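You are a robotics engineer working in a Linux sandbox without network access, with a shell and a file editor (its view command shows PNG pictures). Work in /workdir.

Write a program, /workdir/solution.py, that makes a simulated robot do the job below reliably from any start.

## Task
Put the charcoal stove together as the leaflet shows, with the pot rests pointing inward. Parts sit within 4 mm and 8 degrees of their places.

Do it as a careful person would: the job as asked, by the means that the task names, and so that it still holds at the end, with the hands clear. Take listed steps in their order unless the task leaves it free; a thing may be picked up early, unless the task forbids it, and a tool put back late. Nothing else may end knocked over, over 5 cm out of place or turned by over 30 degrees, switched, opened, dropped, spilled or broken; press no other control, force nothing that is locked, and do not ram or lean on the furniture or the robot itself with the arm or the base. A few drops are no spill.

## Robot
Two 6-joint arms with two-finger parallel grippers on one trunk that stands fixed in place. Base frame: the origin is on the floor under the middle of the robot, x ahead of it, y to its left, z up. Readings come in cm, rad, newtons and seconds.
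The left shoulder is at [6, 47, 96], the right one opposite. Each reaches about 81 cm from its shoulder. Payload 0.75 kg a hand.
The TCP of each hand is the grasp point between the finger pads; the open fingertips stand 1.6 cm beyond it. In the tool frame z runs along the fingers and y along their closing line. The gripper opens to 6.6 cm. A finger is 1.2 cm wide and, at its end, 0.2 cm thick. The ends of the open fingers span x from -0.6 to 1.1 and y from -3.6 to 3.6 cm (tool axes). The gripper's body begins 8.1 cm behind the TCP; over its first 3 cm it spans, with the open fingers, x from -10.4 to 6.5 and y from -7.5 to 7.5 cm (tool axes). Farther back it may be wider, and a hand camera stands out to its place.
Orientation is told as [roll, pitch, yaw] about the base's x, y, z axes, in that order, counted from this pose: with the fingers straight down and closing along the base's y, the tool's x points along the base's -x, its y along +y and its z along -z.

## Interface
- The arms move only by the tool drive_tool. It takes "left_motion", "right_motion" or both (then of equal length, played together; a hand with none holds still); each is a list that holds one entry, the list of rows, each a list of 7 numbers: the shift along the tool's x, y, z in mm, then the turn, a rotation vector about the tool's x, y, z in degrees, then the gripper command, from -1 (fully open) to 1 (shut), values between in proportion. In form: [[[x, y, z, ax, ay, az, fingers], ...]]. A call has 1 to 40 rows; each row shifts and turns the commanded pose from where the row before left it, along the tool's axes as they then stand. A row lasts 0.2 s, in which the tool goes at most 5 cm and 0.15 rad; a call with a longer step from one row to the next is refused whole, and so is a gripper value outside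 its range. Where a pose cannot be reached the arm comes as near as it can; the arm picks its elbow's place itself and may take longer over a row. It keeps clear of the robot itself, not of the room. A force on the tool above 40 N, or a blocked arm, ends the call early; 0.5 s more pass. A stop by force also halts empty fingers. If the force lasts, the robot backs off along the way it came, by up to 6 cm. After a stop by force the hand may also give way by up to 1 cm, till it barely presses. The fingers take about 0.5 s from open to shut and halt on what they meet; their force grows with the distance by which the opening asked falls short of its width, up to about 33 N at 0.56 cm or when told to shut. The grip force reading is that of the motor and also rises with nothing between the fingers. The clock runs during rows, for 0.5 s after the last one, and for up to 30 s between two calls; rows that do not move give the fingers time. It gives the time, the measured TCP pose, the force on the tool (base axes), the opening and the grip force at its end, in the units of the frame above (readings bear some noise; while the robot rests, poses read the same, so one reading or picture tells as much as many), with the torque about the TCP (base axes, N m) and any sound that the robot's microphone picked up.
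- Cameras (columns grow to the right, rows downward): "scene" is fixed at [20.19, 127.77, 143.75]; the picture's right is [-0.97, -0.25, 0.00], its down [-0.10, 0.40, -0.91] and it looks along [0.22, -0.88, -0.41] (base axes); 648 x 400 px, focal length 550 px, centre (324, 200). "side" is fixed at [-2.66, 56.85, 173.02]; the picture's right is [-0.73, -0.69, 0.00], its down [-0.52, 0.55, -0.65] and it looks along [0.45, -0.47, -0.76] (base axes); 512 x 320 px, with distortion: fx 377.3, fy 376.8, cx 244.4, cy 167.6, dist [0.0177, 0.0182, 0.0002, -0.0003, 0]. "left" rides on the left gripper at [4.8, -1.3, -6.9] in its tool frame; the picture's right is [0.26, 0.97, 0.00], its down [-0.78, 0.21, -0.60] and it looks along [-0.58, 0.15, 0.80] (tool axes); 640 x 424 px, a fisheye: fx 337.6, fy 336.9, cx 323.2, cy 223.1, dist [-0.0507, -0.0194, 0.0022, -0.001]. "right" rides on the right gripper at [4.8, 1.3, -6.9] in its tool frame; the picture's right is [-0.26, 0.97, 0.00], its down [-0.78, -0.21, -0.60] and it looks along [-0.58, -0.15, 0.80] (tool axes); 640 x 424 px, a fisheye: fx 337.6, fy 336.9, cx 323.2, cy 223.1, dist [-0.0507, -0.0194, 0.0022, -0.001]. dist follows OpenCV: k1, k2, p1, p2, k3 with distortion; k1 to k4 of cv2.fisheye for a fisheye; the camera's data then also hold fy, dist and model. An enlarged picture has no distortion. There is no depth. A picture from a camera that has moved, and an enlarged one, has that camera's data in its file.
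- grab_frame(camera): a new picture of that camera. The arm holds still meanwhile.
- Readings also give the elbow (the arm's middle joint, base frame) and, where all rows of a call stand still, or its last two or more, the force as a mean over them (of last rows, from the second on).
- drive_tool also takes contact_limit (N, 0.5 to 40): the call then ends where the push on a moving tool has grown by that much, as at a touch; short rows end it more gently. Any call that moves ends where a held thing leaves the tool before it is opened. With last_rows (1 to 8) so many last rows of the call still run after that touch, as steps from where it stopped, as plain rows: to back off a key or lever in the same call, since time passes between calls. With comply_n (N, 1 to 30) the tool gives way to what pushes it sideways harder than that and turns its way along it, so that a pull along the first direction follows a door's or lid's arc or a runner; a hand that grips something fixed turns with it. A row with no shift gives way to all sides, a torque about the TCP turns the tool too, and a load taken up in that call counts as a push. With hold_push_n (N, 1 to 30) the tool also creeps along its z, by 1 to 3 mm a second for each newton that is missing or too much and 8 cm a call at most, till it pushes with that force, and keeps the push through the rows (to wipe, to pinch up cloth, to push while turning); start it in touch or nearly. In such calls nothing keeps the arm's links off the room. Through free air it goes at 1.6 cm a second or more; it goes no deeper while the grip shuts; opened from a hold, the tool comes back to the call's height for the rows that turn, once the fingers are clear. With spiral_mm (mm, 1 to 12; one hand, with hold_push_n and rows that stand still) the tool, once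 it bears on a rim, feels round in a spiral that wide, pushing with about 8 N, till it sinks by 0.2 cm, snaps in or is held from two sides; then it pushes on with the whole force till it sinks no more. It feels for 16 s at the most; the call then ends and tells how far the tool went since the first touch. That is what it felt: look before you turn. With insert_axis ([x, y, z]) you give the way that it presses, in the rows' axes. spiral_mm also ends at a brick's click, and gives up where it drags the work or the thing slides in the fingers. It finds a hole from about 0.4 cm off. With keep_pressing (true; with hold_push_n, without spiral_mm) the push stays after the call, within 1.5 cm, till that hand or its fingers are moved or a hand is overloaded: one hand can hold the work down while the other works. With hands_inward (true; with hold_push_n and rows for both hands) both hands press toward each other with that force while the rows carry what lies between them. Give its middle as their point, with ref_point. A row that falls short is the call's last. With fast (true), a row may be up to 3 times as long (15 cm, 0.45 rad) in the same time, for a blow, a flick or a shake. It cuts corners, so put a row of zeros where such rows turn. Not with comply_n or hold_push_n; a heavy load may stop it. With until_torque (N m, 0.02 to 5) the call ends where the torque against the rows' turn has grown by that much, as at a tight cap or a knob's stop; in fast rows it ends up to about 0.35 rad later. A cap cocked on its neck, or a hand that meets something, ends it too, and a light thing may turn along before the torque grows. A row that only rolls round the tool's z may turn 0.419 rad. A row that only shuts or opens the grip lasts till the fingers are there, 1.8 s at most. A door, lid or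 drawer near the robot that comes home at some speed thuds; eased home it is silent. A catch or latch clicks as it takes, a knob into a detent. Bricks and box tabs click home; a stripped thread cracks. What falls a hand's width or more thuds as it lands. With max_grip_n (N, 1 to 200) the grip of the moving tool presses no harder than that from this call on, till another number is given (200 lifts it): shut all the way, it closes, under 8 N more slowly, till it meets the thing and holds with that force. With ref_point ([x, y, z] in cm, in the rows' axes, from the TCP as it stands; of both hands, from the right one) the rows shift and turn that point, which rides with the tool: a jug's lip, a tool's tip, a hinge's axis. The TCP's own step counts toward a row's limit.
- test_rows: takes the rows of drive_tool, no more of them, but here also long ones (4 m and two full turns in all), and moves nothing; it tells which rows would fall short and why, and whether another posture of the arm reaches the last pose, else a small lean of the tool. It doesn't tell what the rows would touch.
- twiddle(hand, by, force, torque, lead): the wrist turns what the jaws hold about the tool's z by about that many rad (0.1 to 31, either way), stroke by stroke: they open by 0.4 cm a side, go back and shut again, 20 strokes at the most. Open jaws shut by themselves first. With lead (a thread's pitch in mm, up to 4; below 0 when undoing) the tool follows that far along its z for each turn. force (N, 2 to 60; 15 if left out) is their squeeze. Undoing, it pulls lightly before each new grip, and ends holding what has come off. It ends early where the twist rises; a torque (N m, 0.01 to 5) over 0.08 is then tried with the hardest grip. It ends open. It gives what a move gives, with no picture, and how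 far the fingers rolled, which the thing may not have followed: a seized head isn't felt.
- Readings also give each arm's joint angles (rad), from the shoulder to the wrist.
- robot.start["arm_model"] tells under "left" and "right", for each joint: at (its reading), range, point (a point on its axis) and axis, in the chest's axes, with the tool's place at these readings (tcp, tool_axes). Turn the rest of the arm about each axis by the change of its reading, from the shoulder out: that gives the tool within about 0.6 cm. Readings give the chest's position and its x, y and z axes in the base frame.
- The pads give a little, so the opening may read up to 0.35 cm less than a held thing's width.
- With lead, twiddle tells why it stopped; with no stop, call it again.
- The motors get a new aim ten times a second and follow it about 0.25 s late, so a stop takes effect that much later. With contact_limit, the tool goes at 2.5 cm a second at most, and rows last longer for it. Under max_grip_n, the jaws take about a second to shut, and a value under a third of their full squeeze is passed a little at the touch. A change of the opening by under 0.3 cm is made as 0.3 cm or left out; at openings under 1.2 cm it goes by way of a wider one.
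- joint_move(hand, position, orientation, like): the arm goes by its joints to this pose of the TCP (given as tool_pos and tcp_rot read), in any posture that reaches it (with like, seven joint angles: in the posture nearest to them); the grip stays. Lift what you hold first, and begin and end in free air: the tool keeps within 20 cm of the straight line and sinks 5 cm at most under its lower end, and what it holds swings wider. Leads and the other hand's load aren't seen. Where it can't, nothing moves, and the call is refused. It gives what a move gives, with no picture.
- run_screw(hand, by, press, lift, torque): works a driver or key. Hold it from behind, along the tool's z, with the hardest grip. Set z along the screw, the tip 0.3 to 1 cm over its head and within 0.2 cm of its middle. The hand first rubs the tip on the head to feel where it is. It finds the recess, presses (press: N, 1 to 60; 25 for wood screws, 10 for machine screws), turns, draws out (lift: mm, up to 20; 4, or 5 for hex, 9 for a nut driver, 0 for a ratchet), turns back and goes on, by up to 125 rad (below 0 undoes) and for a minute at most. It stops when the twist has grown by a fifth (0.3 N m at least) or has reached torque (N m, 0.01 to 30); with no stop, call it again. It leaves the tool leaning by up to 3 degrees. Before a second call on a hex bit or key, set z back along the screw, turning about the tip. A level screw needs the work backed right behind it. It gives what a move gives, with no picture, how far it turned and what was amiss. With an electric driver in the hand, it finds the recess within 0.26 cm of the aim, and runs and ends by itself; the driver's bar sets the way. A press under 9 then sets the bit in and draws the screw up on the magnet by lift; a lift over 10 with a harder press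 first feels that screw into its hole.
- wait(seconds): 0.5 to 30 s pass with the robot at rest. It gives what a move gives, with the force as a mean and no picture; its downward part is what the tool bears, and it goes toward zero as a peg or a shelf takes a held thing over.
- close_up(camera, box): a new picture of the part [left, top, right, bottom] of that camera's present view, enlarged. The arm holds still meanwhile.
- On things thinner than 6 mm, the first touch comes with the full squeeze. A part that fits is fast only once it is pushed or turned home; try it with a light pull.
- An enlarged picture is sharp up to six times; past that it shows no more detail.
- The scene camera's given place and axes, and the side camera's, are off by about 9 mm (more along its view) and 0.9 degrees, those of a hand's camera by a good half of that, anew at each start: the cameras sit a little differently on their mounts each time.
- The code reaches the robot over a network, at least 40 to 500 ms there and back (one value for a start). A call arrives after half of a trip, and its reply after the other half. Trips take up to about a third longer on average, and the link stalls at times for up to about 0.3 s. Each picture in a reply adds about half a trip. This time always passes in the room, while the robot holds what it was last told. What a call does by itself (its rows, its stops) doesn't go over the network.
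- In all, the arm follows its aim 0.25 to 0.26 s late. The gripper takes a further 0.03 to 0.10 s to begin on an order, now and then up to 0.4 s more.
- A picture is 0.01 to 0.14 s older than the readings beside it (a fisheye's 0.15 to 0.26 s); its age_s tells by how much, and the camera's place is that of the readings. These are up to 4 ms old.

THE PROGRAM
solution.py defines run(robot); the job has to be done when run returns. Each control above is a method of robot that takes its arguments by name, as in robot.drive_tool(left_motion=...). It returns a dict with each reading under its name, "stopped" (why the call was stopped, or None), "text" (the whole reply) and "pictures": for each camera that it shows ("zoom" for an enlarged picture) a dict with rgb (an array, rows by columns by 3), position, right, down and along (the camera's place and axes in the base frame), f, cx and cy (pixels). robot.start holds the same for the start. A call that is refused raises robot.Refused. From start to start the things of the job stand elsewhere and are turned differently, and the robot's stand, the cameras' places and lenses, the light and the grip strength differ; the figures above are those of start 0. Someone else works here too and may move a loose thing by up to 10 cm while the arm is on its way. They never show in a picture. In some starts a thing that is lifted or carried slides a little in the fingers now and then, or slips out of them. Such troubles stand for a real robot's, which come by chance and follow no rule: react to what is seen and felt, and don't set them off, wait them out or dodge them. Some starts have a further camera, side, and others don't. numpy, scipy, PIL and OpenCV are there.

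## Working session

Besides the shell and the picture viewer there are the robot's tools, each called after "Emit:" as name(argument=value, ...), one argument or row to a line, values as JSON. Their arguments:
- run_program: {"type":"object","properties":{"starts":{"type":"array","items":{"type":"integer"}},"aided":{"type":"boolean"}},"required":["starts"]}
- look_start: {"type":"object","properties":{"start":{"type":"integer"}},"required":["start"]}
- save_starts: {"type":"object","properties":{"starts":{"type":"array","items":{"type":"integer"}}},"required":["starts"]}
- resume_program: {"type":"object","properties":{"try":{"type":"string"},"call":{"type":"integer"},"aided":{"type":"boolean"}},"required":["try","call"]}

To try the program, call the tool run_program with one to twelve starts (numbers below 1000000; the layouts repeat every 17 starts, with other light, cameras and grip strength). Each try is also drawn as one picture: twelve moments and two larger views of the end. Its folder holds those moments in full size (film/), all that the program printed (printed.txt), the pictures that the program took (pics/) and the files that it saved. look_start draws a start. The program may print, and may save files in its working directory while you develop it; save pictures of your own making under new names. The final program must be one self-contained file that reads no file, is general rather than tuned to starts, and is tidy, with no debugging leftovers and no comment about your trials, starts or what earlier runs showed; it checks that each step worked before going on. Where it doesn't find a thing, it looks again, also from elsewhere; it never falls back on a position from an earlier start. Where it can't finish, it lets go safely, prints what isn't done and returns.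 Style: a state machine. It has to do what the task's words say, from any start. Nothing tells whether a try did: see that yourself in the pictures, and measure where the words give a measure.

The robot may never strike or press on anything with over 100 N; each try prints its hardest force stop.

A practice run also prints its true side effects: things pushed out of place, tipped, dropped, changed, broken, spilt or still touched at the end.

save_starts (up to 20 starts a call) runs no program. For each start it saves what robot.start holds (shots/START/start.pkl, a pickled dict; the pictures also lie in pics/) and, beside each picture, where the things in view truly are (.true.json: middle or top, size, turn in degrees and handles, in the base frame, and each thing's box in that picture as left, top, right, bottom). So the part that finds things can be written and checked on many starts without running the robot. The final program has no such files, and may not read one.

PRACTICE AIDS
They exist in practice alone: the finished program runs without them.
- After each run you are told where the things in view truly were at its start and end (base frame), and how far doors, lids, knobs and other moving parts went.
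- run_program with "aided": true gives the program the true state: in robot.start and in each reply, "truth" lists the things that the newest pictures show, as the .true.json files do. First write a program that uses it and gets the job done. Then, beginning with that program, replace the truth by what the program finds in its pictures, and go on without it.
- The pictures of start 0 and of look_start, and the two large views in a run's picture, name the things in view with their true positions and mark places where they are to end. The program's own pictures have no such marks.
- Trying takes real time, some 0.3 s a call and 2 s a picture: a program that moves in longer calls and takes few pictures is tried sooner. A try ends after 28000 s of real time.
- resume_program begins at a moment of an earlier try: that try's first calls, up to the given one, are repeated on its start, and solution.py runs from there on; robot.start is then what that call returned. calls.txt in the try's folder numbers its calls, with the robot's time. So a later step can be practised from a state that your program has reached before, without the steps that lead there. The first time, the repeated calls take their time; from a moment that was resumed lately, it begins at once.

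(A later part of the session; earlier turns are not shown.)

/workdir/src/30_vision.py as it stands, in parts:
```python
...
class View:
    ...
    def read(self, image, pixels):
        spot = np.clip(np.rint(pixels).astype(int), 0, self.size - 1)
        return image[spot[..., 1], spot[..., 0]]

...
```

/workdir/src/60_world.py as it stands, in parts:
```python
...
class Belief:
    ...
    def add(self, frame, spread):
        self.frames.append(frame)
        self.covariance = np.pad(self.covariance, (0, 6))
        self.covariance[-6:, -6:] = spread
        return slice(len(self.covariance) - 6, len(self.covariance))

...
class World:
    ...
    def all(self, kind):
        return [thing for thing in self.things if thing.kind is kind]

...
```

```bash
cd /workdir; for r in 027_start3 027_start12; do grep -E "STATE pick|CHECK|TROUBLE|REVIEW" runs/$r/log.txt | cut -c1-170; dev/py judge.py $r; done
```

```text
41 103s STATE pick (90 real 22 cpu) grate left to BENCH [40. 15.  1.] cost 10.0 at [32.2 -0.2 75.6] tilt 0 [0.  0.4 2.8]
64 155s STATE pick (132 real 23 cpu) ash pan right to body [-12.   0.   4.] cost 0.9 at [ 38.3 -25.7  75.5] tilt 20 [-4.4  3.7  2.7]
83 189s TROUBLE stopped in row 11 (right hand): the held thing left the tool; the commanded pose is now the measured one
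92 215s STATE pick (196 real 47 cpu) ash pan right to body [-12.   0.   4.] cost 2.5 at [ 28.7 -17.2  75.3] tilt 10 [-4.2 -3.7  2.7]
129 282s CHECK ash pan None [-5.11 -0.06 -0.01|0.0 -0.1 -0.1]
152 315s CHECK ash pan 0 [0.10 -0.00 0.01|-0.0 0.0 -0.4]
152 315s STATE pick (288 real 52 cpu) shutter right to body [-13.   0.   6.] cost 0.5 at [ 36.4 -40.9  79. ] tilt 10 [-0.2  0.   7.8]
181 362s CHECK shutter 0 [-0.04 -0.13 0.11|0.2 0.3 -0.1]
211 427s STATE pick (382 real 55 cpu) grate left to body [0. 0. 9.] cost 1.4 at [40.  14.9 75.3] tilt 20 [-0.7  0.   2.6]
225 452s TROUBLE stopped in row 6 (left hand): the held thing left the tool; the commanded pose is now the measured one
234 481s STATE pick (441 real 78 cpu) grate left to BENCH [37. 48.  1.] cost 10.0 at [43.8 10.8 75.3] tilt 20 [0.  0.  2.9]
253 528s STATE pick (477 real 79 cpu) grate left to body [0. 0. 9.] cost 1.2 at [37.  48.1 75.3] tilt 20 [0.7 0.  2.6]
285 585s CHECK grate 0 [-0.01 -0.04 -0.08|-0.7 0.1 0.0]
285 585s STATE pick (532 real 85 cpu) lining left to body [-7.  0. 13.] cost 2.5 at [33.8 26.3 77.9] tilt 21 [ 9.4 -0.5  7.7]
318 649s CHECK lining None [0.03 -0.06 0.05|-0.2 -0.2 -1.5]
318 649s STATE pick (591 real 88 cpu) lining left to body [-7.  0. 13.] cost 9.3 at [30.6 -2.3 86.6] tilt 20 [ 8.9 -3.3  7.7]
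351 703s CHECK lining 1 [0.15 0.22 0.02|-0.0 0.0 2.5]
351 703s STATE pick (663 real 92 cpu) lining left to body [ 3.  6. 13.] cost 5.1 at [47.9 31.1 77.9] tilt 49 [9.4 1.3 7.6]
383 760s CHECK lining None [-0.02 0.05 0.06|0.0 -0.3 1.5]
383 760s STATE pick (720 real 95 cpu) lining left to body [ 3.  6. 13.] cost 11.9 at [41.8 -3.3 86.6] tilt 28 [9.2 3.1 8.3]
432 824s CHECK lining 0 [0.09 -0.14 0.02|-0.2 -0.1 -1.9]
432 824s STATE pick (797 real 98 cpu) lining left to body [ 3. -6. 13.] cost 8.2 at [63.2 19.8 77.9] tilt 62 [ 8.2 -4.6  7.5]
469 883s CHECK lining None [0.15 -0.11 0.05|0.2 -0.2 -1.2]
469 883s STATE pick (858 real 101 cpu) lining right to body [ 3. -6. 13.] cost 8.5 at [ 34.9 -12.8  86.5] tilt 21 [ 9.7 -0.5  8.2]
501 934s CHECK lining 2 [-0.14 0.04 0.06|-0.0 -0.3 0.1]
501 934s STATE pick (914 real 104 cpu) pot rest right to body [-4. -8. 15.] cost 0.4 at [ 53.3 -30.7  78.6] tilt 3 [-1.  0.  7.]
534 990s CHECK pot rest 2 [-0.10 -0.02 -0.07|0.6 -1.6 -0.3]
534 990s STATE pick (975 real 106 cpu) pot rest right to body [ 9.  0. 15.] cost 1.0 at [ 52.9 -42.6  78.4] tilt 13 [-1.2  0.   6.9]
565 1041s CHECK pot rest 0 [-0.12 -0.04 -0.06|0.3 -2.0 0.3]
565 1041s STATE pick (1033 real 108 cpu) pot rest right to body [-4.  8. 15.] cost 1.2 at [ 53.1 -36.7  78.5] tilt 23 [-1.4  0.   6.8]
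601 1101s CHECK pot rest 1 [-0.05 0.03 -0.15|-0.7 -0.8 0.2]
607 1115s REVIEW lining 0 [0.06 -0.13 0.11|0.1 -0.3 -1.8]
607 1115s REVIEW lining 1 [0.14 0.25 0.09|-0.0 -0.1 2.5]
607 1115s REVIEW lining 2 [-0.14 0.01 0.11|-0.0 -0.2 0.2]
607 1115s REVIEW grate 0 [-0.10 -0.03 -0.12|-0.3 0.1 -0.3]
607 1115s REVIEW ash pan 0 [0.03 -0.07 0.00|-0.0 -0.1 -0.6]
607 1115s REVIEW shutter 0 [-0.07 -0.09 0.09|0.0 0.4 -0.1]
607 1115s REVIEW pot rest 0 [-0.11 -0.03 0.05|0.6 -1.8 -0.2]
607 1115s REVIEW pot rest 1 [-0.10 -0.00 0.04|-0.1 -1.6 0.0]
607 1115s REVIEW pot rest 2 [-0.08 0.01 0.03|0.2 -1.7 -0.1]
027_start3 607 p0(0 -1 0|-1 0) s0(1 1 0|0 0) g0(1 0 0|0 0) l2(-1 1 0|0 0) l0(1 0 0|-2 0) l1(-1 -2 0|3 0) r2(0 1 0|0 2) r1(0 0 0|0 2) r0(0 -1 0|0 2) body tilt 0
32 66s STATE pick (69 real 20 cpu) ash pan left to body [-12.   0.   4.] cost 0.3 at [ 32.9 -12.2  75.2] tilt 20 [-4.4 -3.7  2.7]
66 118s CHECK ash pan None [-4.81 -0.17 -0.01|0.1 -0.1 0.4]
95 149s CHECK ash pan 0 [0.02 -0.08 -0.00|-0.1 -0.0 1.2]
95 149s STATE pick (149 real 24 cpu) shutter right to body [-13.   0.   6.] cost 0.4 at [ 37.5 -34.7  79. ] tilt 20 [-0.   0.   7.8]
133 199s CHECK shutter 0 [-0.03 -0.09 0.00|-0.1 -0.4 -0.1]
175 269s STATE pick (267 real 29 cpu) grate left to body [0. 0. 9.] cost 1.4 at [32.3 21.2 75.3] tilt 20 [-0.   0.   2.9]
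188 292s TROUBLE stopped in row 6 (left hand): the held thing left the tool; the commanded pose is now the measured one
197 314s STATE pick (319 real 51 cpu) grate left to body [0. 0. 9.] cost 2.2 at [32.2 21.3 75.1] tilt 20 [0.7 0.  2.6]
202 334s TROUBLE the grate isn't where it was
215 359s STATE pick (350 real 56 cpu) grate left to body [0. 0. 9.] cost 1.2 at [35.8 26.9 75.2] tilt 20 [-0.7  0.   2.6]
240 402s CHECK grate 0 [0.05 -0.04 -0.05|0.3 -0.4 0.4]
240 402s STATE pick (394 real 63 cpu) lining left to body [-7.  0. 13.] cost 2.5 at [44.8 45.3 77.8] tilt 21 [ 9.4 -0.5  7.7]
273 453s CHECK lining None [0.24 -0.18 -0.00|-0.1 0.1 -1.9]
273 453s STATE pick (444 real 66 cpu) lining left to body [-7.  0. 13.] cost 6.8 at [30.7 -1.5 86.5] tilt 21 [ 9.1 -2.6  7.7]
308 495s CHECK lining 1 [0.12 0.27 0.04|-0.0 -0.2 1.6]
308 495s STATE pick (506 real 71 cpu) lining left to body [ 3.  6. 13.] cost 5.1 at [65.2 38.2 77.9] tilt 49 [9.4 0.5 7.6]
355 555s CHECK lining None [-0.00 -0.14 0.05|-0.2 -0.3 -0.5]
355 555s STATE pick (569 real 75 cpu) lining left to body [ 3.  6. 13.] cost 12.0 at [41.9 -4.8 86.5] tilt 48 [9.4 1.3 7.6]
394 602s CHECK lining 0 [0.09 -0.13 0.06|-0.3 -0.3 -0.7]
394 602s STATE pick (639 real 79 cpu) lining left to body [ 3. -6. 13.] cost 9.2 at [55.2 19.6 77.9] tilt 62 [ 8.7 -3.6  7.5]
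435 660s CHECK lining None [0.01 0.06 0.01|-0.2 0.1 -0.4]
435 660s STATE pick (699 real 83 cpu) lining right to body [ 3. -6. 13.] cost 9.7 at [ 34.  -12.8  86.5] tilt 26 [ 9.4 -0.2  7.6]
466 699s CHECK lining 2 [-0.04 0.06 0.01|0.1 0.1 0.7]
466 699s STATE pick (761 real 85 cpu) pot rest right to body [-4. -8. 15.] cost 0.4 at [ 54.  -23.3  78.7] tilt 3 [-1.  0.  7.]
499 746s CHECK pot rest 2 [-0.08 -0.01 -0.05|0.1 -1.3 0.1]
499 746s STATE pick (812 real 88 cpu) pot rest right to body [ 9.  0. 15.] cost 0.4 at [ 53.7 -29.7  78.4] tilt 3 [-1.  0.  7.]
511 765s TROUBLE stopped in row 5 (right hand): the held thing left the tool; the commanded pose is now the measured one
520 788s STATE pick (859 real 107 cpu) pot rest right to body [ 9.  0. 15.] cost 0.4 at [ 53.8 -29.5  78.3] tilt 13 [-1.2  0.   6.9]
553 840s CHECK pot rest 0 [-0.11 0.02 -0.14|0.0 -1.9 -0.4]
553 840s STATE pick (919 real 109 cpu) pot rest right to body [-4.  8. 15.] cost 1.0 at [ 53.8 -35.6  78.4] tilt 23 [-1.4  0.   6.8]
587 888s CHECK pot rest 1 [-0.04 0.02 -0.04|0.5 -0.7 -1.1]
593 899s REVIEW lining 0 [0.05 -0.25 0.04|-0.2 -0.0 -1.3]
593 899s REVIEW lining 1 [0.01 0.22 0.06|0.1 0.0 1.3]
593 899s REVIEW lining 2 [-0.04 0.02 0.06|-0.1 -0.0 0.8]
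593 899s REVIEW grate 0 [0.05 -0.10 -0.09|0.2 -0.4 -0.3]
593 899s REVIEW ash pan 0 [-0.04 -0.17 0.02|-0.2 0.4 0.1]
593 899s REVIEW shutter 0 [-0.00 -0.06 0.05|-0.2 -0.1 -0.2]
593 899s REVIEW pot rest 1 [-0.06 -0.02 -0.10|0.6 -1.1 -0.5]
593 899s REVIEW pot rest 0 [-0.08 0.01 -0.07|0.1 -1.4 -0.4]
593 899s REVIEW pot rest 2 [-0.09 0.03 0.00|-0.2 -1.7 0.0]
027_start12 593 p0(0 -2 0|0 0) s0(1 -1 0|0 0) g0(1 0 0|0 0) l2(0 2 0|1 0) l0(2 -1 0|-1 0) l1(1 -2 0|2 0) r2(1 1 0|0 2) r0(0 1 0|0 2) r1(1 -1 0|0 2) body tilt 0
```

```bash
cd /workdir; cat src/10_geom.py src/20_shapes.py
```

```text
import contextlib
import dataclasses
import functools
import itertools
import operator

import cv2
import numpy as np
from scipy import ndimage
from scipy.spatial import ConvexHull, KDTree
from scipy.spatial.transform import Rotation

inv, norm, rad = np.linalg.inv, np.linalg.norm, np.radians
first = operator.itemgetter(0)
X, Y, Z = np.eye(3)


# ---------------------------------------------------------------- poses

def pose(R=None, p=None):
    T = np.eye(4)
    if R is not None:
        T[:3, :3] = R
    if p is not None:
        T[:3, 3] = p
    return T


def shift(x=0.0, y=0.0, z=0.0):
    return pose(p=(x, y, z))


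def turn(axis, degrees):
    i, j = {"x": (1, 2), "y": (2, 0), "z": (0, 1)}[axis]
    c, s = np.cos(rad(degrees)), np.sin(rad(degrees))
    T = np.zeros(np.shape(c) + (4, 4)) + np.eye(4)
    T[..., i, i], T[..., i, j], T[..., j, i], T[..., j, j] = c, -s, s, c
    return T


def to_pose(step):
    """The pose of a step: a shift and a rotation vector."""
    return pose(Rotation.from_rotvec(step[3:]).as_matrix(), step[:3])


def to_step(T):
    return np.r_[T[:3, 3], Rotation.from_matrix(T[:3, :3]).as_rotvec()]


def adjoint(T):
    """Carries a small step in the frame T over to the frame that T is given in."""
    A = np.zeros((6, 6))
    A[:3, :3] = A[3:, 3:] = T[:3, :3]
    A[:3, 3:] = np.cross(T[:3, 3], T[:3, :3].T).T
    return A


def apply(T, points):
    return np.asarray(points, float) @ T[:3, :3].T + T[:3, 3]


def unit(v):
    return v / np.maximum(norm(v, axis=-1, keepdims=True), 1e-12)


def dot(a, b):
    return np.einsum("...i,...i->...", a, b)


def angle_between(A, B):
    return np.degrees(np.arccos(np.clip((np.sum(A[:3, :3] * B[:3, :3]) - 1) / 2, -1, 1)))


def yaw_of(T):
    return np.degrees(np.arctan2(T[1, 0] - T[0, 1], T[0, 0] + T[1, 1]))


def tilt_of(T):
    return np.degrees(np.arccos(np.clip(T[2, 2], -1, 1)))


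def blend(A, B, t):
    R = A[:3, :3] @ Rotation.from_rotvec(t * to_step(inv(A) @ B)[3:]).as_matrix()
    return pose(R, (1 - t) * A[:3, 3] + t * B[:3, 3])


def doubt(*sizes):
    """The covariance of a pose, from its errors along x, y, z in cm and about them in degrees, or one of each."""
    sizes = np.repeat(sizes, 6 // len(sizes))
    return np.diag(np.r_[sizes[:3], rad(sizes[3:])] ** 2)


def carried(T, spread):
    """A covariance in the frame T, told in the frame that T is given in."""
    return adjoint(T) @ spread @ adjoint(T).T


# ---------------------------------------------------------------- shapes

class Shape:
    """A rigid body: triangles that hide things, and edges to look for in pictures.

    An edge holds its two ends and the normals of its two faces. A sharp edge
    shows from all sides, a smooth one only as an outline.
    """

    def __init__(self, triangles, edges, sharp, rounding):
        self.triangles, self.edges, self.sharp, self.rounding = triangles, edges, sharp, rounding

    def at(self, T):
        edges = self.edges @ T[:3, :3].T
        edges[:, :2] += T[:3, 3]
        return Shape(apply(T, self.triangles), edges, self.sharp, self.rounding)

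    def mirrored(self):
        image = self.at(np.diag([1.0, -1, 1, 1]))
        return Shape(image.triangles[:, ::-1], image.edges, self.sharp, self.rounding)

    def without_edges(self, where=lambda x, y, z: np.ones(len(x), bool)):
        keep = ~where(*self.edges[:, :2].mean(1).T)
        return Shape(self.triangles, self.edges[keep], self.sharp[keep], self.rounding[keep])

    def smoothed(self, where=lambda x, y, z: True):
        blunt = np.asarray(where(*self.edges[:, :2].mean(1).T))
        return Shape(self.triangles, self.edges, self.sharp & ~blunt, self.rounding)

    def on_edges(self, which, share, outline, eye):
        """Points along some edges, where they show to the eye once the edges are rounded off."""
        a, b, n1, n2 = self.edges[which].transpose(1, 0, 2)
        points, out = b + (a - b) * share[:, None], n1 + n2
        grazing = unit(np.cross(b - a, eye - points))
        bulge = np.where(outline[:, None], grazing * np.sign(dot(grazing, out))[:, None], unit(out))
        return points + self.rounding[which, None] * (bulge - out / np.maximum(1 + dot(n1, n2), 0.3)[:, None])

    def surface(self, count):
        """Points spread over the surface, and the normals there."""
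        a, b, c = self.triangles.transpose(1, 0, 2)
        normals = np.cross(b - a, c - a)
        area = np.cumsum(norm(normals, axis=1))
        i = np.searchsorted(area, (np.arange(count) + 0.5) * area[-1] / count)
        u, v = (np.arange(count)[:, None] * step % 1 for step in (0.754878, 0.569840))
        u, v = np.where(u + v > 1, (1 - u, 1 - v), (u, v))
        return a[i] + u * (b - a)[i] + v * (c - a)[i], unit(normals[i])


def union(*shapes):
    return Shape(*(np.concatenate([getattr(s, field) for s in shapes])
                   for field in ("triangles", "edges", "sharp", "rounding")))


def loft(rings, closed=False, rounding=0.0):
    """The solid whose cross-sections are these polygons."""
    rings = np.asarray(rings, float)
    n, m = rings.shape[:2]
    corners = rings.reshape(-1, 3)
    faces = [[i * m + j, i * m + (j + 1) % m, (i + 1) % n * m + (j + 1) % m, (i + 1) % n * m + j]
             for i in range(n if closed else n - 1) for j in range(m)]
    if not closed:
        faces += [list(range(m))[::-1], list(range((n - 1) * m, n * m))]
    triangles = corners[[(f[0], f[k], f[k + 1]) for f in faces for k in range(1, len(f) - 1)]]
    outward = int(np.sign(np.linalg.det(triangles).sum()))
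    spots = corners[[[f[k * len(f) // 4] for k in range(4)] for f in faces]]
    normals = outward * unit(np.cross(spots[:, 2] - spots[:, 0], spots[:, 3] - spots[:, 1]))
    sides = {}
    for face, normal in zip(faces, normals):
        for ends in zip(face, face[1:] + face[:1]):
            sides.setdefault(tuple(sorted(ends)), []).append(normal)
    edges = np.array([[corners[a], corners[b], *pair] for (a, b), pair in sides.items()])
    sharp = dot(edges[:, 2], edges[:, 3]) < 0.85
    return Shape(triangles[:, ::outward], edges, sharp, rounding * sharp)


def prism(outline, z, rounding=0.0):
    return loft([[(x, y, level) for x, y in outline] for level in z], rounding=rounding)


def box(x, y, z, rounding=0.0):
    """Each extent is a pair of limits or one half width."""
    x, y, z = ((-e, e) if np.isscalar(e) else e for e in (x, y, z))
    return prism([(x[0], y[0]), (x[1], y[0]), (x[1], y[1]), (x[0], y[1])], z, rounding)


def lathe(profile, sweep=360, steps=48):
    """A closed (radius, z) profile swept about z, evenly to both sides of x."""
    whole = sweep == 360
    angles = rad(np.linspace(-sweep / 2, sweep / 2, steps + 1))[:steps + (not whole)]
    return loft([[(r * np.cos(a), r * np.sin(a), z) for r, z in profile] for a in angles], closed=whole)


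def spindle(profile, steps=20):
    """A solid turned about z, from its (radius, z) outline."""
    angles = np.arange(steps) * 2 * np.pi / steps
    return loft([[(r * np.cos(a), r * np.sin(a), z) for a in angles] for r, z in profile])


def bent_rod(path, radius):
    """A round rod along a plane path."""
    path = np.asarray(path, float)
    legs = unit(np.diff(path, axis=0))
    along = unit(np.r_[legs[:1], legs] + np.r_[legs, legs[-1:]])
    up = unit(np.cross(legs[0], legs[1]))
    angles = np.arange(12) * np.pi / 6
    return loft([[p + radius * (np.cos(a) * up + np.sin(a) * np.cross(up, d)) for a in angles]
                 for p, d in zip(path, along)]).smoothed()


def hidden(points, triangles, margin=0.12):
    """Which points lie behind any of the triangles, as seen from the origin."""
    if not len(points) or not len(triangles):
        return np.zeros(len(points), bool)
    slopes, corners = points[:, :2] / points[:, 2:], triangles.transpose(1, 0, 2)
    flat, depth = corners[..., :2], corners[..., 2:]
    corners = corners[:, ~((flat < depth * slopes.min(0)).all(0) | (flat > depth * slopes.max(0)).all(0)).any(1)]
    weights = np.cross(np.roll(corners, -1, 0), np.roll(corners, -2, 0))
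    volumes = dot(weights[0], corners[0])
    facing = volumes < -1e-7
    weights = (weights[:, facing].transpose(0, 2, 1) / volumes[facing]).astype(np.float32)
    points = (points - margin * unit(points)).astype(np.float32)
    found = []
    for chunk in np.array_split(points, len(points) // 256 + 1):
        a, b, c = chunk @ weights
        found.append(((np.minimum(np.minimum(a, b), c) >= 0) & (a + b + c > 1)).any(1))
    return np.concatenate(found)


# ---------------------------------------------------------------- the stove's parts (cm)

def body_shape():
    """The origin is on the bench under the axis; the mouth faces -x."""
    shell = lathe([(10.21, 1.8), (10.21, 2.2), (10.17, 2.2), (8.05, 8.69), (10.06, 14.28), (10.32, 14.5), (10.32, 14.61),
                   (10.25, 14.72), (10.1, 14.79), (10.0, 14.45), (7.79, 8.61), (5.97, 8.61), (6.07, 8.05), (5.02, 8.05),
                   (5.02, 1.8)]).smoothed(lambda x, y, z: z > 14)
    pieces = [shell.without_edges(lambda x, y, z: (z < 7) & ((np.hypot(x, y) < 6) | (x < 0) & (abs(y) < 5))),
              box((-12.27, -8), 4.42, (5.88, 6.17), 0.04), box((-13.1, -8), 5.18, (1.8, 2.2), 0.04),
              box(6, 6, (1.8, 2.1)).without_edges()]
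    cheek = [box((-12.27, -8), (4.15, 4.42), (2.2, 5.88)).without_edges(),
             box((-13.1, -12.8), (4.2, 5.18), (2.2, 6.17), 0.06),
             box((-12.8, -12.27), (4.92, 5.18), (2.2, 6.17), 0.06),
             box((-12.27, -12.01), (4.2, 5.18), (2.2, 6.17), 0.06)]
    leg = np.array([(2.93, 9.23, 12.35), (2.93, 12.53, 11.48), (2.52, 13.21, 11.35), (1.94, 13.58, 11.28)])
    side = union(*cheek, bent_rod(np.r_[leg, leg[::-1] * (-1, 1, 1)], 0.29))
    socket = loft([[(11.26 + x * half, y * half, z) for x, y in ((-1, -1), (1, -1), (1, 1), (-1, 1))]
                   for half, z in ((0.83, 11.33), (0.83, 14.68), (0.74, 14.68), (0.54, 14.29))])
    rib = loft([[(6.86, y, 8.61), (8.67, y, 13.69), (9.88, y, 14.62), (7.74, y, 8.61)] for y in (-0.19, 0.19)])
    third = union(socket, rib, spindle([(0.7, 0), (0.7, 1.8)], 12).at(shift(8.07)))
    return union(*pieces, side, side.mirrored(), *(third.at(turn("z", a)) for a in (0, 120, 240)))


def pan_shapes():
    """The tray and its knob, which faces -x."""
    def outline(inset, z):
        half = [(-6.18 + inset, 3.85 - inset), (5.86 - 0.4 * inset, 3.85 - inset), (6.8 - inset, 3.27 - 0.4 * inset)]
        return [(x, -y, z) for x, y in half] + [(x, y, z) for x, y in half[::-1]]
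    floor = loft([outline(0, 0), outline(0, 0.25)]).without_edges(lambda x, y, z: z > 0)
    walls = loft([outline(0, 0.25), outline(0, 2.38), outline(0.27, 2.38), outline(0.27, 0.29)])
    knob = spindle([(0.8, -10.4), (1.1, -10.1), (1.1, -8.2), (0.89, -8.0), (0.4, -8.0), (0.4, -6.18)])
    return union(floor, walls), knob.at(shift(z=1.27) @ turn("y", 90))


def shutter_shapes():
    """The plate, across x, and its knob."""
    outline = [(0.6, 2.2), (0.6, 0.3), (0.9, 0), (4.39, 0), (4.7, 0.47), (4.7, 2.2)]
    leg = loft([[(x, y, z) for y, z in outline] for x in (-0.15, 0.15)]).without_edges(lambda x, y, z: z > 2)
    plate = box(0.15, 4.7, (2.2, 5.61), 0.03).without_edges(lambda x, y, z: z < 3)
    notch = box(0.15, 0.6, (2.15, 5), 0.03).without_edges(lambda x, y, z: z > 3)
    return union(plate, notch, leg, leg.mirrored()), box(0.69, 1.08, (5.64, 7.4), 0.17)


def grate_shape():
    """The bars and the lug run along y."""
    bars = [box((x - 0.37, x + 0.37), np.sqrt(5.3 ** 2 - x * x), (0, 0.65), 0.06)
            .without_edges(lambda x, y, z: abs(y) > 1) for x in 1.72 * np.arange(-2, 3)]
    ring = lathe([(5.0, 0), (5.8, 0), (5.8, 0.65), (5.0, 0.65)], steps=32)
    return union(ring, box(0.49, 1.6, (0.65, 2.46), 0.11), *bars)


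def lining_shape():
    """The origin is on the cone's axis; the lining lies about +x."""
    return lathe([(5.68, 0), (7.58, 0), (10.25, 7.39), (10.05, 7.6), (8.63, 7.59)], 113.5, 16)


def rest_shape():
    """The origin is the peg's tip; the arm points along -x."""
    return union(box(0.49, 0.49, (0, 5.04), 0.09), box((-5.6, 0.49), 0.6, (5.04, 6.4), 0.1))


def shutter_stand_shape():
    return union(box(2.2, 6, (0, 1.15), 0.05), box((0.22, 1.19), 4, (1.15, 2.95), 0.05),
                 box((-1.19, -0.22), 4, (1.15, 2.95), 0.05))


def rest_stand_shape():
    return union(box(2.4, 10, (0, 1.15), 0.05), box(1.4, 8, (1.15, 4.05), 0.05))


@functools.cache
def fingers_shape(opening):
    """Both fingers in the tool's frame."""
    blade = loft([[(x0, y0, z), (x1, y0, z), (x1, y1, z), (x0, y1, z)] for x0, x1, y0, y1, z in FINGER_SECTIONS])
    finger = blade.without_edges(lambda x, y, z: z < -3.5).at(shift(y=opening / 2))
    return union(finger, finger.mirrored())


FINGER_SECTIONS = [(-0.14, 0.85, 0, 0.13, 1.6), (-1.09, 1.38, 0.26, 1.35, -1.1), (-2.04, 1.91, 0.51, 2.52, -3.8),
                   (-2.4, 2.75, 0.5, 2.52, -4.8), (-2.5, 2.88, 0.5, 2.52, -5.3), (-2.5, 2.7, 0.5, 2.52, -5.9),
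                   (-2.5, 2.0, 0.5, 2.52, -8.1)]


@functools.cache
def hand_balls(opening):
    """Balls that fill out the hand: the middle of each in the tool's frame, and its radius."""
    sections, balls = np.array(FINGER_SECTIONS[::-1]), []
    for z in (1.5, 0.9, 0.1, -0.9, -2.1, -3.6, -5.2, -7):
        x0, x1, y0, y1 = (np.interp(z, sections[:, 4], sections[:, k]) for k in range(4))
        r = (y1 - y0) / 2
        balls += [(x, side * (opening / 2 + y0 + r), z, 1.2 * r) for x in (x0 + r, x1 - r) for side in (1, -1)]
    rail = [(x, y, -9.7, 2.1) for x in (-1.4, 1.4) for y in (-6, -3, 0, 3, 6)]
    cameras = [(x, y, z, r) for x, z, r in ((4.9, -8.4, 2.0), (-5, -12, 2.6), (-8.2, -12.2, 2.8)) for y in (-1.3, 1.3)]
    return np.array(balls + rail + cameras + [(0, 0, -14, 4), (0, 0, -20, 4.5)])
```

```bash
cd /workdir; cat src/40_arm.py src/65_hunt.py
```

```text
# ---------------------------------------------------------------- arms

UPPER_ARM, FOREARM, HAND, ELBOW_OFFSET = 30.594, 30.0, 19.98, 0.1974
JOINT_RANGE = np.array([[-3.054, -1.815, 0.035, -3.054, -1.833, -3.054], [3.054, 1.222, 3.107, 3.054, 2.199, 3.054]])
JOINT_STIFFNESS = np.array([4300.0, 26500, 22700, 7800, 3700, 1040])  # N cm a radian
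JOINT_PLAY = np.array([0.006, 0.011, 0.008, 0.003, 0.003, 0.006])
FULLY_OPEN, EMPTY = 6.6, 0.12  # openings of the fingers


class Trouble(Exception):
    """A step didn't go as planned."""


class OutOfSight(Trouble):
    """No hand has a place to look from."""


class Missing(Trouble):
    def __init__(self, thing):
        super().__init__("the %s isn't where it was" % thing.kind.name)
        self.thing = thing


class Arm:
    """One arm's kinematics, and how far its joints trail their command."""

    def __init__(self, name, reply):
        self.name, self.sign = name, 1 if name == "right" else -1
        self.shoulder = np.array([6.0, -47 * self.sign, 96])
        self.read(reply)
        self.command, self.asked_opening = self.read_pose, FULLY_OPEN
        self.lag = np.c_[np.zeros(6), JOINT_PLAY]
        self.lag_doubt = np.tile(np.diag([0.02, 0.003]) ** 2, (6, 1, 1))
        self.heading, self.load, self.travel = np.zeros(6), 0.0, 0.0

    def read(self, reply):
        R = Rotation.from_euler("xyz", reply[self.name + "_tcp_rot"]).as_matrix()
        self.read_pose = pose(R * (-1, 1, -1), reply[self.name + "_tool_pos"])
        self.q = np.delete(reply[self.name + "_joint angles"], 2)
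        miss = self.read_pose - self.tool(self.q)
        J = self.jacobian(self.q)[:3]
        self.q += np.linalg.solve(J.T @ J + 10 * np.eye(6), J.T @ miss[:3, 3])
        self.opening = reply[self.name + "_grip_width"]

    def frames(self, q):
        """The frames after each joint, and last the tool's."""
        q = np.asarray(q) * (self.sign, 1, 1, self.sign, 1, self.sign) + (0, ELBOW_OFFSET, -ELBOW_OFFSET, 0, 0, 0)
        T, frames = shift(*self.shoulder), []
        for k, (axis, length) in enumerate(zip("zyyzyz", (0, 0, UPPER_ARM, FOREARM, 0, 0))):
            T = T @ shift(z=length) @ turn(axis, np.degrees(q[..., k]))
            frames.append(T)
        return frames + [T @ shift(z=HAND)]

    def tool(self, q):
        return self.frames(q)[-1]

    def jacobian(self, q):
        """The shift and turn of the TCP, in base axes, for a turn of each joint."""
        frames = np.array(self.frames(q))
        axes = frames[range(6), :3, [2, 1, 1, 2, 1, 2]] * np.array([self.sign, 1, 1, self.sign, 1, self.sign])[:, None]
        return np.c_[np.cross(axes, frames[6, :3, 3] - frames[:6, :3, 3]), axes].T

    def weight_torque(self, q):
        """The joints' torque under a newton's weight at the TCP."""
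        frames = self.frames(q)
        levers = [np.cross(frames[6][..., :3, 3] - frames[k][..., :3, 3], frames[k][..., :3, axis])[..., 2]
                  for k, axis in enumerate((2, 1, 1, 2, 1, 2))]
        return np.stack(levers, axis=-1) * (self.sign, 1, 1, self.sign, 1, self.sign)

    def joints(self, T):
        """The joint angles for tool poses."""
        x, y, z = np.moveaxis(T[..., :3, :3], -1, 0)
        wrist = T[..., :3, 3] - HAND * z - self.shoulder
        elbow = np.arccos(np.clip((dot(wrist, wrist) - UPPER_ARM ** 2 - FOREARM ** 2) / (2 * UPPER_ARM * FOREARM), -1, 1))
        lift = (np.arctan2(norm(wrist[..., :2], axis=-1), wrist[..., 2])
                - np.arctan2(FOREARM * np.sin(elbow), UPPER_ARM + FOREARM * np.cos(elbow)))
        out, slant = unit(wrist * (1, 1, 0)), (lift + elbow)[..., None]
        along, under = out * np.sin(slant) + Z * np.cos(slant), out * np.cos(slant) - Z * np.sin(slant)
        return np.stack([self.sign * np.arctan2(out[..., 1], out[..., 0]), lift - ELBOW_OFFSET, elbow + ELBOW_OFFSET,
                         self.sign * np.arctan2(dot(np.cross(Z, out), z), dot(under, z)),
                         np.arccos(np.clip(dot(along, z), -1, 1)),
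                         self.sign * np.arctan2(dot(along, y), -dot(along, x))], axis=-1)

    def raised(self, q, height):
        """The posture with the tool that much higher, drawn toward the shoulder as far as the reach asks."""
        T = shift(z=height) @ self.tool(q)
        wrist = T[:3, 3] - HAND * T[:3, 2] - self.shoulder
        excess = norm(wrist[:2]) - np.sqrt(max(59 ** 2 - wrist[2] ** 2, 100))
        return within_range(self.joints(shift(*-max(excess, 0) * unit(wrist[:2])) @ T))

    def rows(self, path):
        """Rows that lead each joint along a path, ahead of it by as much as it trails."""
        rows, self.heading = [], np.zeros(6)
        sags = self.lag[:, 0] - self.load * self.weight_torque(path) / JOINT_STIFFNESS
        for q, ahead, sag in zip(path, np.r_[path[1:], path[-1:]], sags):
            self.heading = np.clip(self.heading + (ahead - q) / 0.0015, -1, 1)
            target = self.tool(q + sag + self.heading * self.lag[:, 1])
            step = to_step(inv(self.command) @ target)
            step /= max(1.0, norm(step[:3]) / 4.8, norm(step[3:]) / 0.145)
            rows.append([*(10 * step[:3]).tolist(), *np.degrees(step[3:]).tolist(), self.finger_command()])
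            self.command = self.command @ to_pose(step)
        return rows

    def finger_command(self):
        return float(1 - 2 * self.asked_opening / FULLY_OPEN)

    def learn(self, target):
        """Corrects each joint's sag and play by how far it has come to rest off its target."""
        h = np.c_[np.ones(6), self.heading]
        spread = dot(self.lag_doubt, h[:, None])
        gain = spread / (dot(spread, h) + 0.0015 ** 2 / (0.02 + self.heading ** 2))[:, None]
        self.lag += gain * np.clip(target - self.q, -0.03, 0.03)[:, None]
        self.lag = np.clip(self.lag, (-0.05, 0), (0.05, 0.025))
        self.lag_doubt -= gain[:, :, None] * spread[:, None]


def within_range(q):
    return np.clip(q, JOINT_RANGE[0] + (0.05, 0.07, 0.38, 0.05, 0.05, 0.05), JOINT_RANGE[1] - 0.05)


def strain(q):
    """How awkward postures are; infinite where they are out of reach or too near a limit."""
    room = np.minimum(q - JOINT_RANGE[0], JOINT_RANGE[1] - q).min(-1)
    elbow, wrist = q[..., 2] - ELBOW_OFFSET, q[..., 4]
    cost = (8 * np.maximum(0.7 - elbow, 0) + 8 * np.maximum(0.45 - wrist, 0) + 4 * np.maximum(0.25 - room, 0)
            + 0.15 * q[..., 3] ** 2)
    return np.where((room > 0.08) & (elbow > 0.3) & (wrist > 0.15) & (abs(q[..., 3]) < 2.2), cost, np.inf)


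class Rig:
    """Drives both arms."""

    def __init__(self, robot):
        self.robot = robot
        self.arms = [Arm(name, robot.start) for name in ("right", "left")]

    def send(self, rows):
        reply = self.robot.drive_tool(**{arm.name + "_motion": [some] for arm, some in rows.items()})
        for arm in self.arms:
            arm.read(reply)
        fault = reply["stopped"] or next((key for key in reply if "as far as" in key), None)
        if fault:
            for arm in rows:
                self.rebase(arm)
            raise Trouble(fault)

    def rebase(self, arm):
        """Makes the command known again after a call that was cut short."""
        arm.command = arm.read_pose
        target = arm.tool(arm.q + arm.lag[:, 0] - arm.load * arm.weight_torque(arm.q) / JOINT_STIFFNESS)
        orientation = Rotation.from_matrix(target[:3, :3] * (-1, 1, -1)).as_euler("xyz")
        try:
            reply = self.robot.joint_move(hand=arm.name, position=target[:3, 3].tolist(),
                                          orientation=orientation.tolist(), like=np.insert(arm.q, 2, 0).tolist())
        except self.robot.Refused:
            return
        arm.read(reply)
        arm.command = arm.read_pose if reply["stopped"] else target

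    def move(self, routes, speed=20.0, free=True):
        """Takes each arm through its postures, at some cm a second; free says that it ends in free air."""
        corners = {arm: np.vstack([arm.q, route]) for arm, route in routes.items()}
        count = max(map(len, corners.values()))
        fine = np.linspace(0, count - 1, 20 * (count - 1) + 1)
        paths = {arm: resample(q, np.linspace(0, count - 1, len(q)), fine) for arm, q in corners.items()}
        times = np.r_[0, np.cumsum(np.max([row_times(arm.tool(q), speed) for arm, q in paths.items()], axis=0))]
        beats = np.convolve(np.ones(int(times[-1]) + 1), np.ones(3 if times[-1] > 2 and speed > 8 else 1))
        moments = np.r_[0, np.cumsum(beats) / beats.sum(), 1] * times[-1]
        rows = {arm: arm.rows(resample(q, times, moments)) for arm, q in paths.items()}
        for arm, q in paths.items():
            way = norm(np.diff(q, axis=0), axis=1).sum()
            arm.travel += way
            arm.lag_doubt += np.diag([0.001 ** 2 + (0.015 * way) ** 2, 0.0005 ** 2 + (0.001 * way) ** 2])
        for start in range(0, len(moments), 40):
            self.send({arm: some[start:start + 40] for arm, some in rows.items()})
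        if free:
            for arm, q in paths.items():
                arm.learn(q[-1])

    def set_fingers(self, openings):
        for arm, opening in openings.items():
            arm.asked_opening = min(opening, FULLY_OPEN)
        self.send({arm: [[0.0] * 6 + [arm.finger_command()]] * 2 for arm in openings})


def resample(path, times, moments):
    return np.stack([np.interp(moments, times, column) for column in path.T], axis=1)


def row_times(poses, speed):
    """How many rows each step between these poses takes."""
    steps = np.diff(poses, axis=0)
    turns = norm(steps[:, :3, :3], axis=(1, 2)) / np.sqrt(2)
    return np.maximum(norm(steps[:, :3, 3], axis=1) / min(0.2 * speed, 3.0), turns / 0.105) + 1e-9


# ---------------------------------------------------------------- finding a part that may lie anyhow

class Sight:
    """What one picture tells about poses of a lost thing. The sides of steel parts mirror the bench."""

    def __init__(self, world, hand, view, thing):
        self.view, self.kind, self.back = view, thing.kind, inv(hand.camera.pose)
        self.screens = world.screens(hand, thing)
        unlike = [other for other in world.known() if other.kind.colour != thing.kind.colour]
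        mask, blind = world.unexplained(hand, view, thing.kind, self.screens, world.screens(hand, thing, *unlike))
        mirrored = view.dark_wood() & (thing.kind.colour == GREY)
        self.stain, self.side_stain = (cv2.GaussianBlur(np.select([mask, blind, mirrored], values, -0.6), (0, 0), 2)
                                       for values in ([1.0, 0, -0.3], [0.6 if mirrored.any() else 1.0, 0, 0.6]))
        self.depth, explained = np.full(mask.shape, 999, np.float32), np.zeros_like(view.edge_maps[0])
        for other in world.known(thing):
            points = apply(self.back @ other.pose, other.kind.cloud)
            column, row = np.clip(np.rint(view.project(points)).astype(int), 0, view.size - 1).T
            np.minimum.at(self.depth, (row, column), norm(points, axis=1).astype(np.float32))
            trace = Trace(view, other.kind.shape, self.back @ other.pose, self.screens, 2000)
            explained[(trace.layers, *trace.pixels.astype(int).T[::-1] // 2)] = 1
        explained = ndimage.maximum_filter(explained, (3, 9, 9), mode=("wrap", "nearest", "nearest"))
        self.edges = (sum(view.edge_maps) - 0.3) * (1 - 0.9 * explained)
        self.depth = np.where(view.covered, 0, cv2.erode(self.depth, np.ones((3, 3))))

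    def spot(self, points):
        """The pixels of points before the camera, and whether they are in sight."""
        pixels = self.view.project(points)
        return pixels, norm(points, axis=-1) < self.view.read(self.depth, pixels) + 1.0

    def chance(self, places):
        """How likely the thing is to be near each place."""
        pixels, shown = self.spot(apply(self.back, places))
        return np.interp(self.view.read(self.stain, pixels) * shown, (-0.6, -0.3, 0, 0.5), (0.02, 0.08, 0.15, 1))

    def evidence(self, poses):
        """How much of the thing's colour and edges is where each of the poses would have them."""
        kind, view, poses = self.kind, self.view, (self.back @ poses).astype(np.float32)
        turned = lambda vectors: vectors.astype(np.float32) @ poses[:, :3, :3].swapaxes(1, 2)
        points, normals = turned(kind.skin[::2]) + poses[:, None, :3, 3], turned(kind.skin_normals[::2])
        pixels, shown = self.spot(points)
        colour = np.where(normals @ self.back[:3, 2] > 0.6, view.read(self.stain, pixels),
                          view.read(self.side_stain, pixels)) * shown * np.maximum(-dot(normals, unit(points)), 0)
        points, along, n1, n2 = map(turned, kind.creases)
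        points += poses[:, None, :3, 3]
        pixels, shown = self.spot(points)
        run = view.project(points + 0.1 * along) - pixels
        column, row = np.moveaxis(np.clip(pixels + 0.5, 0, view.size - 1).astype(int) // 2, -1, 0)
        faces = (dot(n1, points) < 0).astype(int) + (dot(n2, points) < 0)
        length = np.array([0, 1, 0.5])[faces] * shown * np.sqrt(1.001 - dot(along, unit(points)) ** 2)
        return 4 * (colour.mean(1) + (self.edges[layer_of(run[..., ::-1] * (1, -1)), row, column] * length).mean(1))

    def match(self, T):
        return best_match(self.view, self.kind.shape, self.back @ T, upright_doubt(self.kind, T, 0.3, 4), self.screens)


class Hunt:
    """Lets a lost thing fall onto the known ones in thought, and breeds the poses that fit the pictures best.

    There are two maps of heights to fall on: one leaves out what overhangs the bench above a ceiling.
    """
    CORNER, STEP, TRIALS = np.array([10, -84]), 0.3, 8000
    PROMISING, LIKELY = 2.6, 3.6  # worths of a find

    def __init__(self, world, thing, sights, point, reach):
        """The thing is expected within about reach of the point."""
        self.kind, self.sights, self.point, self.reach = thing.kind, sights, point, reach
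        self.random = np.random.default_rng(len(sights))
        self.heights = np.full((2, 300, 560), world.bench.pose[2, 3])
        self.ceiling, self.niches = world.bench.pose[2, 3] + 7, world.niches(thing)
        for other in world.known(thing):
            points = apply(other.pose, other.kind.cloud)
            np.maximum.at(self.heights, self.cells(points, points), points[:, 2])
        self.heights[1] = self.heights.max(0)

    def cells(self, points, centres):
        cells = ((points[..., :2] - self.CORNER) / self.STEP).astype(int).clip(0, np.array(self.heights.shape[1:]) - 1)
        return (centres[..., 2] > self.ceiling).astype(int), cells[..., 0], cells[..., 1]

    def landed(self, turns, centres):
        """The poses in which the thing, turned so and with its centre over these places, just touches."""
        poses = np.tile(np.eye(4), (len(turns), 1, 1))
        poses[:, :3, :3], poses[:, :3, 3] = turns, centres - turns @ self.kind.centre
        points = ball_middles(poses, np.r_[self.kind.creases[0][::2], self.kind.points[::6]])
        poses[:, 2, 3] += (self.heights[self.cells(points, centres[:, None])] - points[..., 2]).max(1)
        return poses

    def centres(self, poses):
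        return poses[:, :3, :3] @ self.kind.centre + poses[:, :3, 3]

    def evidence(self, poses):
        """What the pictures tell of poses, less how far out they are; a flat thing seldom lands on its back."""
        capsized = (poses[:, 2, 2] < 0) & (len(self.kind.lies) == 1)
        return (np.mean([sight.evidence(poses) for sight in self.sights], axis=0) - 1.5 * capsized
                - 0.3 * self.remoteness(self.centres(poses)))

    def remoteness(self, places):
        return (norm((places - self.point)[..., :2], axis=-1) / self.reach) ** 2

    def scattered(self):
        """Resting poses, most of them where the pictures show the thing's colour."""
        spots = np.moveaxis(np.indices(self.heights.shape)[1:], 0, -1) * self.STEP + self.CORNER
        places = np.concatenate([spots, self.heights[..., None]], axis=-1)[:, ::2, ::2]
        chance = np.max([np.prod([sight.chance(places + z * Z) for sight in self.sights], axis=0)
                         for z in (0.6, 2, 4, 6)], axis=0)
        chance = ndimage.gaussian_filter(chance, np.array([0, 0.5, 0.5]) * self.kind.radius)
        chance = (chance * np.exp(-self.remoteness(places)) / (0.15 + self.remoteness(places))).ravel()
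        centres = self.random.choice(places.reshape(-1, 3), self.TRIALS, p=chance / chance.sum())
        poses = self.landed(Rotation.from_quat(self.random.normal(size=(self.TRIALS, 4))).as_matrix(), centres)
        return self.climb(poses, lambda poses: -self.centres(poses)[:, 2], np.geomspace(0.5, 0.1, 35), 0)

    def climb(self, poses, worth, angles, stride):
        """Shakes the poses, and keeps each change that adds to the worth."""
        best = worth(poses)
        for angle in angles:
            turns, steps = angle * self.random.normal(size=(2, len(poses), 3)) * self.random.random((2, len(poses), 3))
            shaken = self.landed(Rotation.from_rotvec(turns).as_matrix() @ poses[:, :3, :3],
                                 self.centres(poses) + stride * steps)
            value = worth(shaken)
            poses, best = np.where((value > best)[:, None, None], shaken, poses), np.maximum(value, best)
        return poses

    def best_distinct(self, poses, count):
        """The best poses, no two alike and not too many at one place."""
        value, marks, kept = self.evidence(poses), ball_middles(poses, self.kind.points[::25]), []
        centres = self.centres(poses)
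        while len(kept) < count and np.isfinite(value.max()):
            kept.append(value.argmax())
            near = norm(centres - centres[kept[-1]], axis=1) < 7
            value[near] -= np.where(norm(marks[near] - marks[kept[-1]], axis=2).max(1) > 1.3, 1.2 / count, np.inf)
        return poses[kept]

    def judge(self, T):
        """The merit in each picture of the thing near a pose, and the pose that the pictures agree on."""
        for _ in range(2):
            matches = [sight.match(T) for sight in self.sights]
            total, pull = inv(upright_doubt(self.kind, T, 0.5, 10)), np.zeros(6)
            for sight, match in zip(self.sights, matches):
                if match.score > 0.5:
                    weight = inv(inv(match.information + np.eye(6)) + upright_doubt(self.kind, T, 0.25, 1))
                    total, pull = total + weight, pull + weight @ to_step(inv(sight.back @ T) @ match.pose)
            T = T @ to_pose(np.linalg.solve(total, pull))
        return np.array([match.worth * min(1, match.length / (45 * self.kind.radius)) for match in matches]), T

    def finds(self):
        """The worth, the merits and the pose of the best find at each place, the best first."""
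        poses = self.scattered()
        flips = Rotation.from_rotvec(np.pi * np.linalg.eigh(np.cov(self.kind.points.T))[1].T).as_matrix()
        for count, angle, rounds in ((600, 0.3, 20), (150, 0.2, 50), (40, 0.15, 80), (14, 0.1, 120)):
            poses = self.best_distinct(poses, count)
            flipped = [self.landed(poses[:8, :3, :3] @ flip, self.centres(poses[:8])) for flip in flips]
            poses = self.climb(np.concatenate([poses, *flipped]), self.evidence,
                               np.geomspace(angle, angle / 2, rounds), 3.5)
        poses = self.best_distinct(np.array([*poses, *self.niches]), 7)
        found = sorted(((evidence + 4 * merits.mean(), merits, T) for evidence, (merits, T)
                        in zip(self.evidence(poses), map(self.judge, poses))), key=first, reverse=True)
        centres = self.centres(np.array([T for _, _, T in found]))
        return [find for k, find in enumerate(found) if (norm(centres[:k] - centres[k], axis=1) > 7).all()]
```

```bash
cd /workdir; cat src/30_vision.py | head -120; python3 -m pyflakes --version 2>&1 | head -1; awk 'length>120{print FILENAME":"FNR": "length}' src/*.py; cat src/*.py > /tmp/all.py; python3 - <<'E'
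import re,ast,collections
s=open('/tmp/all.py').read();t=ast.parse(s)
words=collections.Counter(re.findall(r'\w+',s))
names=set()
for n in ast.walk(t):
    if isinstance(n,(ast.FunctionDef,ast.ClassDef)): names.add(n.name)
    if isinstance(n,ast.Name) and isinstance(n.ctx,ast.Store): names.add(n.id)
    if isinstance(n,ast.Attribute) and isinstance(n.ctx,ast.Store): names.add(n.attr)
print([n for n in names if words[n]<2])
for f in ast.walk(t):
    if isinstance(f,ast.FunctionDef):
        loads={n.id for n in ast.walk(f) if isinstance(n,ast.Name) and isinstance(n.ctx,ast.Load)}
        st={n.id for n in ast.walk(f) if isinstance(n,ast.Name) and isinstance(n.ctx,ast.Store)}|{a.arg for a in f.args.args}
        u=st-loads-{'_','self'}
        if u: print(f.name,u)
E
```

```text
# ---------------------------------------------------------------- pictures

WOOD, GREY, RED = range(3)
DIRECTIONS = 8


def clearance(mask):
    """How far each pixel is from the mask."""
    return cv2.distanceTransform((~mask).astype(np.uint8), cv2.DIST_L2, 5).clip(0, 1000)


def layer_of(normals):
    """The layer of an edge map that holds edges with these normals."""
    return np.rint(np.arctan2(normals[..., 1], normals[..., 0]) * DIRECTIONS / np.pi).astype(int) % DIRECTIONS


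def bell(offsets, widths):
    return np.exp(-0.5 * (offsets / widths[:, None]) ** 2)


class View:
    """A fisheye picture of a hand's camera."""

    def __init__(self, picture, wood=None):
        self.rgb = picture["rgb"]
        self.size = np.array(self.rgb.shape[1::-1])
        self.focal = np.array([picture["f"], picture["fy"]])
        self.centre = np.array([picture["cx"], picture["cy"]]) - 0.5
        self.lens = np.r_[picture["dist"][::-1], 1]
        axes = np.c_[picture["right"], picture["down"], picture["along"]]
        self.pose = pose(Rotation.from_matrix(axes).as_matrix(), picture["position"])
        self.tone = cv2.GaussianBlur(self.rgb.astype(np.float32) + 20, (0, 0), 0.7)
        rows, columns = np.indices(self.rgb.shape[:2])
        self.covered = np.hypot(columns - self.centre[0], rows - self.centre[1]) > 0.94 * self.focal[0]
        self.covered[:3] = self.covered[-3:] = self.covered[:, :3] = self.covered[:, -3:] = True
        smooth = cv2.GaussianBlur(np.log(self.rgb.astype(np.float32) + 6), (0, 0), 1.2)
        self.chroma = smooth[..., ::2] - smooth[..., 1:2]
        self.wood = wood

    def commonest_chroma(self, points):
        pixels = self.project(points)
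        sample = self.read(self.chroma, pixels[~self.read(self.covered, pixels)])
        alike = norm(sample[:, None] - sample, axis=2) < 0.06
        warm = sample @ (1, -1) >= np.percentile(sample @ (1, -1), 55)
        return np.median(sample[alike[np.argmax(alike.sum(1) * warm)]], axis=0)

    def colours(self):
        red, blue = (self.chroma - self.wood).transpose(2, 0, 1)
        return np.select([red > 0.19, blue - red > 0.24], [RED, GREY], WOOD)

    def colour_gaps(self):
        return [clearance(self.colours == colour) for colour in (WOOD, GREY, RED)]

    def dark_wood(self):
        wood, light = (self.colours == WOOD) & ~self.covered, self.tone.mean(2)
        total, area = (ndimage.uniform_filter(image * wood, 81) for image in (light, 1.0))
        return wood & (light * area < 0.75 * total)

    def edge_maps(self):
        """How near an edge of each direction is, at half size: a coarse map and a fine one."""
        tone = cv2.GaussianBlur(np.log(self.tone), (0, 0), 0.9)
        gx, gy = cv2.Sobel(tone, -1, 1, 0) / 8, cv2.Sobel(tone, -1, 0, 1) / 8
        power, angle = cv2.cartToPolar(dot(gx, gx) - dot(gy, gy), 2 * dot(gx, gy))
        strength = power / (power + 0.05 ** 2)
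        layers = []
        for k in range(DIRECTIONS):
            off = abs((angle * (DIRECTIONS / 2 / np.pi) - k + DIRECTIONS / 2) % DIRECTIONS - DIRECTIONS / 2)
            layers.append(cv2.resize(strength * np.clip(1.5 - off, 0, 1), None, fx=0.5, fy=0.5,
                                     interpolation=cv2.INTER_AREA))
        coarse = np.array([cv2.GaussianBlur(cv2.dilate(a, np.ones((5, 5))), (0, 0), 2) for a in layers])
        fine = np.array([cv2.GaussianBlur(a, (0, 0), 1) for a in layers])
        return coarse - coarse.mean(0) / 2, fine - fine.mean(0) / 2

    def project(self, points):
        radius = np.maximum(np.hypot(points[..., :1], points[..., 1:2]), 1e-9)
        angle = np.minimum(np.arctan2(radius, points[..., 2:]), 1.4)
        return points[..., :2] * (angle * np.polyval(self.lens, angle ** 2) / radius) * self.focal + self.centre

    def rays(self, pixels):
        flat = (pixels - self.centre) / self.focal
        angles = np.linspace(0, 1.4, 200)
        angle = np.interp(norm(flat, axis=-1, keepdims=True), angles * np.polyval(self.lens, angles ** 2), angles)
        return np.concatenate([unit(flat) * np.sin(angle), np.cos(angle)], axis=-1)

    def read(self, image, pixels):
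        spot = np.clip(np.rint(pixels).astype(int), 0, self.size - 1)
        return image[spot[..., 1], spot[..., 0]]

    def shadow(self, triangles, margin):
        """The pixels that these triangles cover."""
        triangles = triangles[(np.linalg.det(triangles) < 0) & (unit(triangles)[..., 2].max(1, initial=0) > 0.3)]
        steps = np.linspace(0, 1, 8, endpoint=False)[:, None]
        loops = triangles[:, :, None] * (1 - steps) + np.roll(triangles, -1, 1)[:, :, None] * steps
        mask = np.zeros(self.covered.shape, np.uint8)
        for loop in np.rint(self.project(loops.reshape(-1, 24, 3))).astype(np.int32):
            cv2.fillPoly(mask, [loop], 1)
        return cv2.dilate(mask, np.ones((2 * margin + 1,) * 2, np.uint8)) > 0

    def cover(self, triangles, margin):
        self.covered |= self.shadow(triangles, margin)

    def shows(self, points, screens):
        seen = ~self.read(self.covered, self.project(points))
        seen[seen] = ~hidden(points[seen], screens)
        return seen

    def flow(self, T, points):
        """The pixels of a thing's points, and how they move with a small step of the thing."""
        seen = apply(T, points)
        pixels = self.project(seen)
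        slope = np.stack([(self.project(seen + 1e-4 * T[:3, i]) - pixels) / 1e-4 for i in range(3)], axis=-1)
        return pixels, np.concatenate([slope, np.cross(points[:, None], slope)], axis=-1)


class Trace:
python3.13: No module named pyflakes
src/20_shapes.py:7: 121
src/40_arm.py:76: 122
[]
unfit {'camera'}
```

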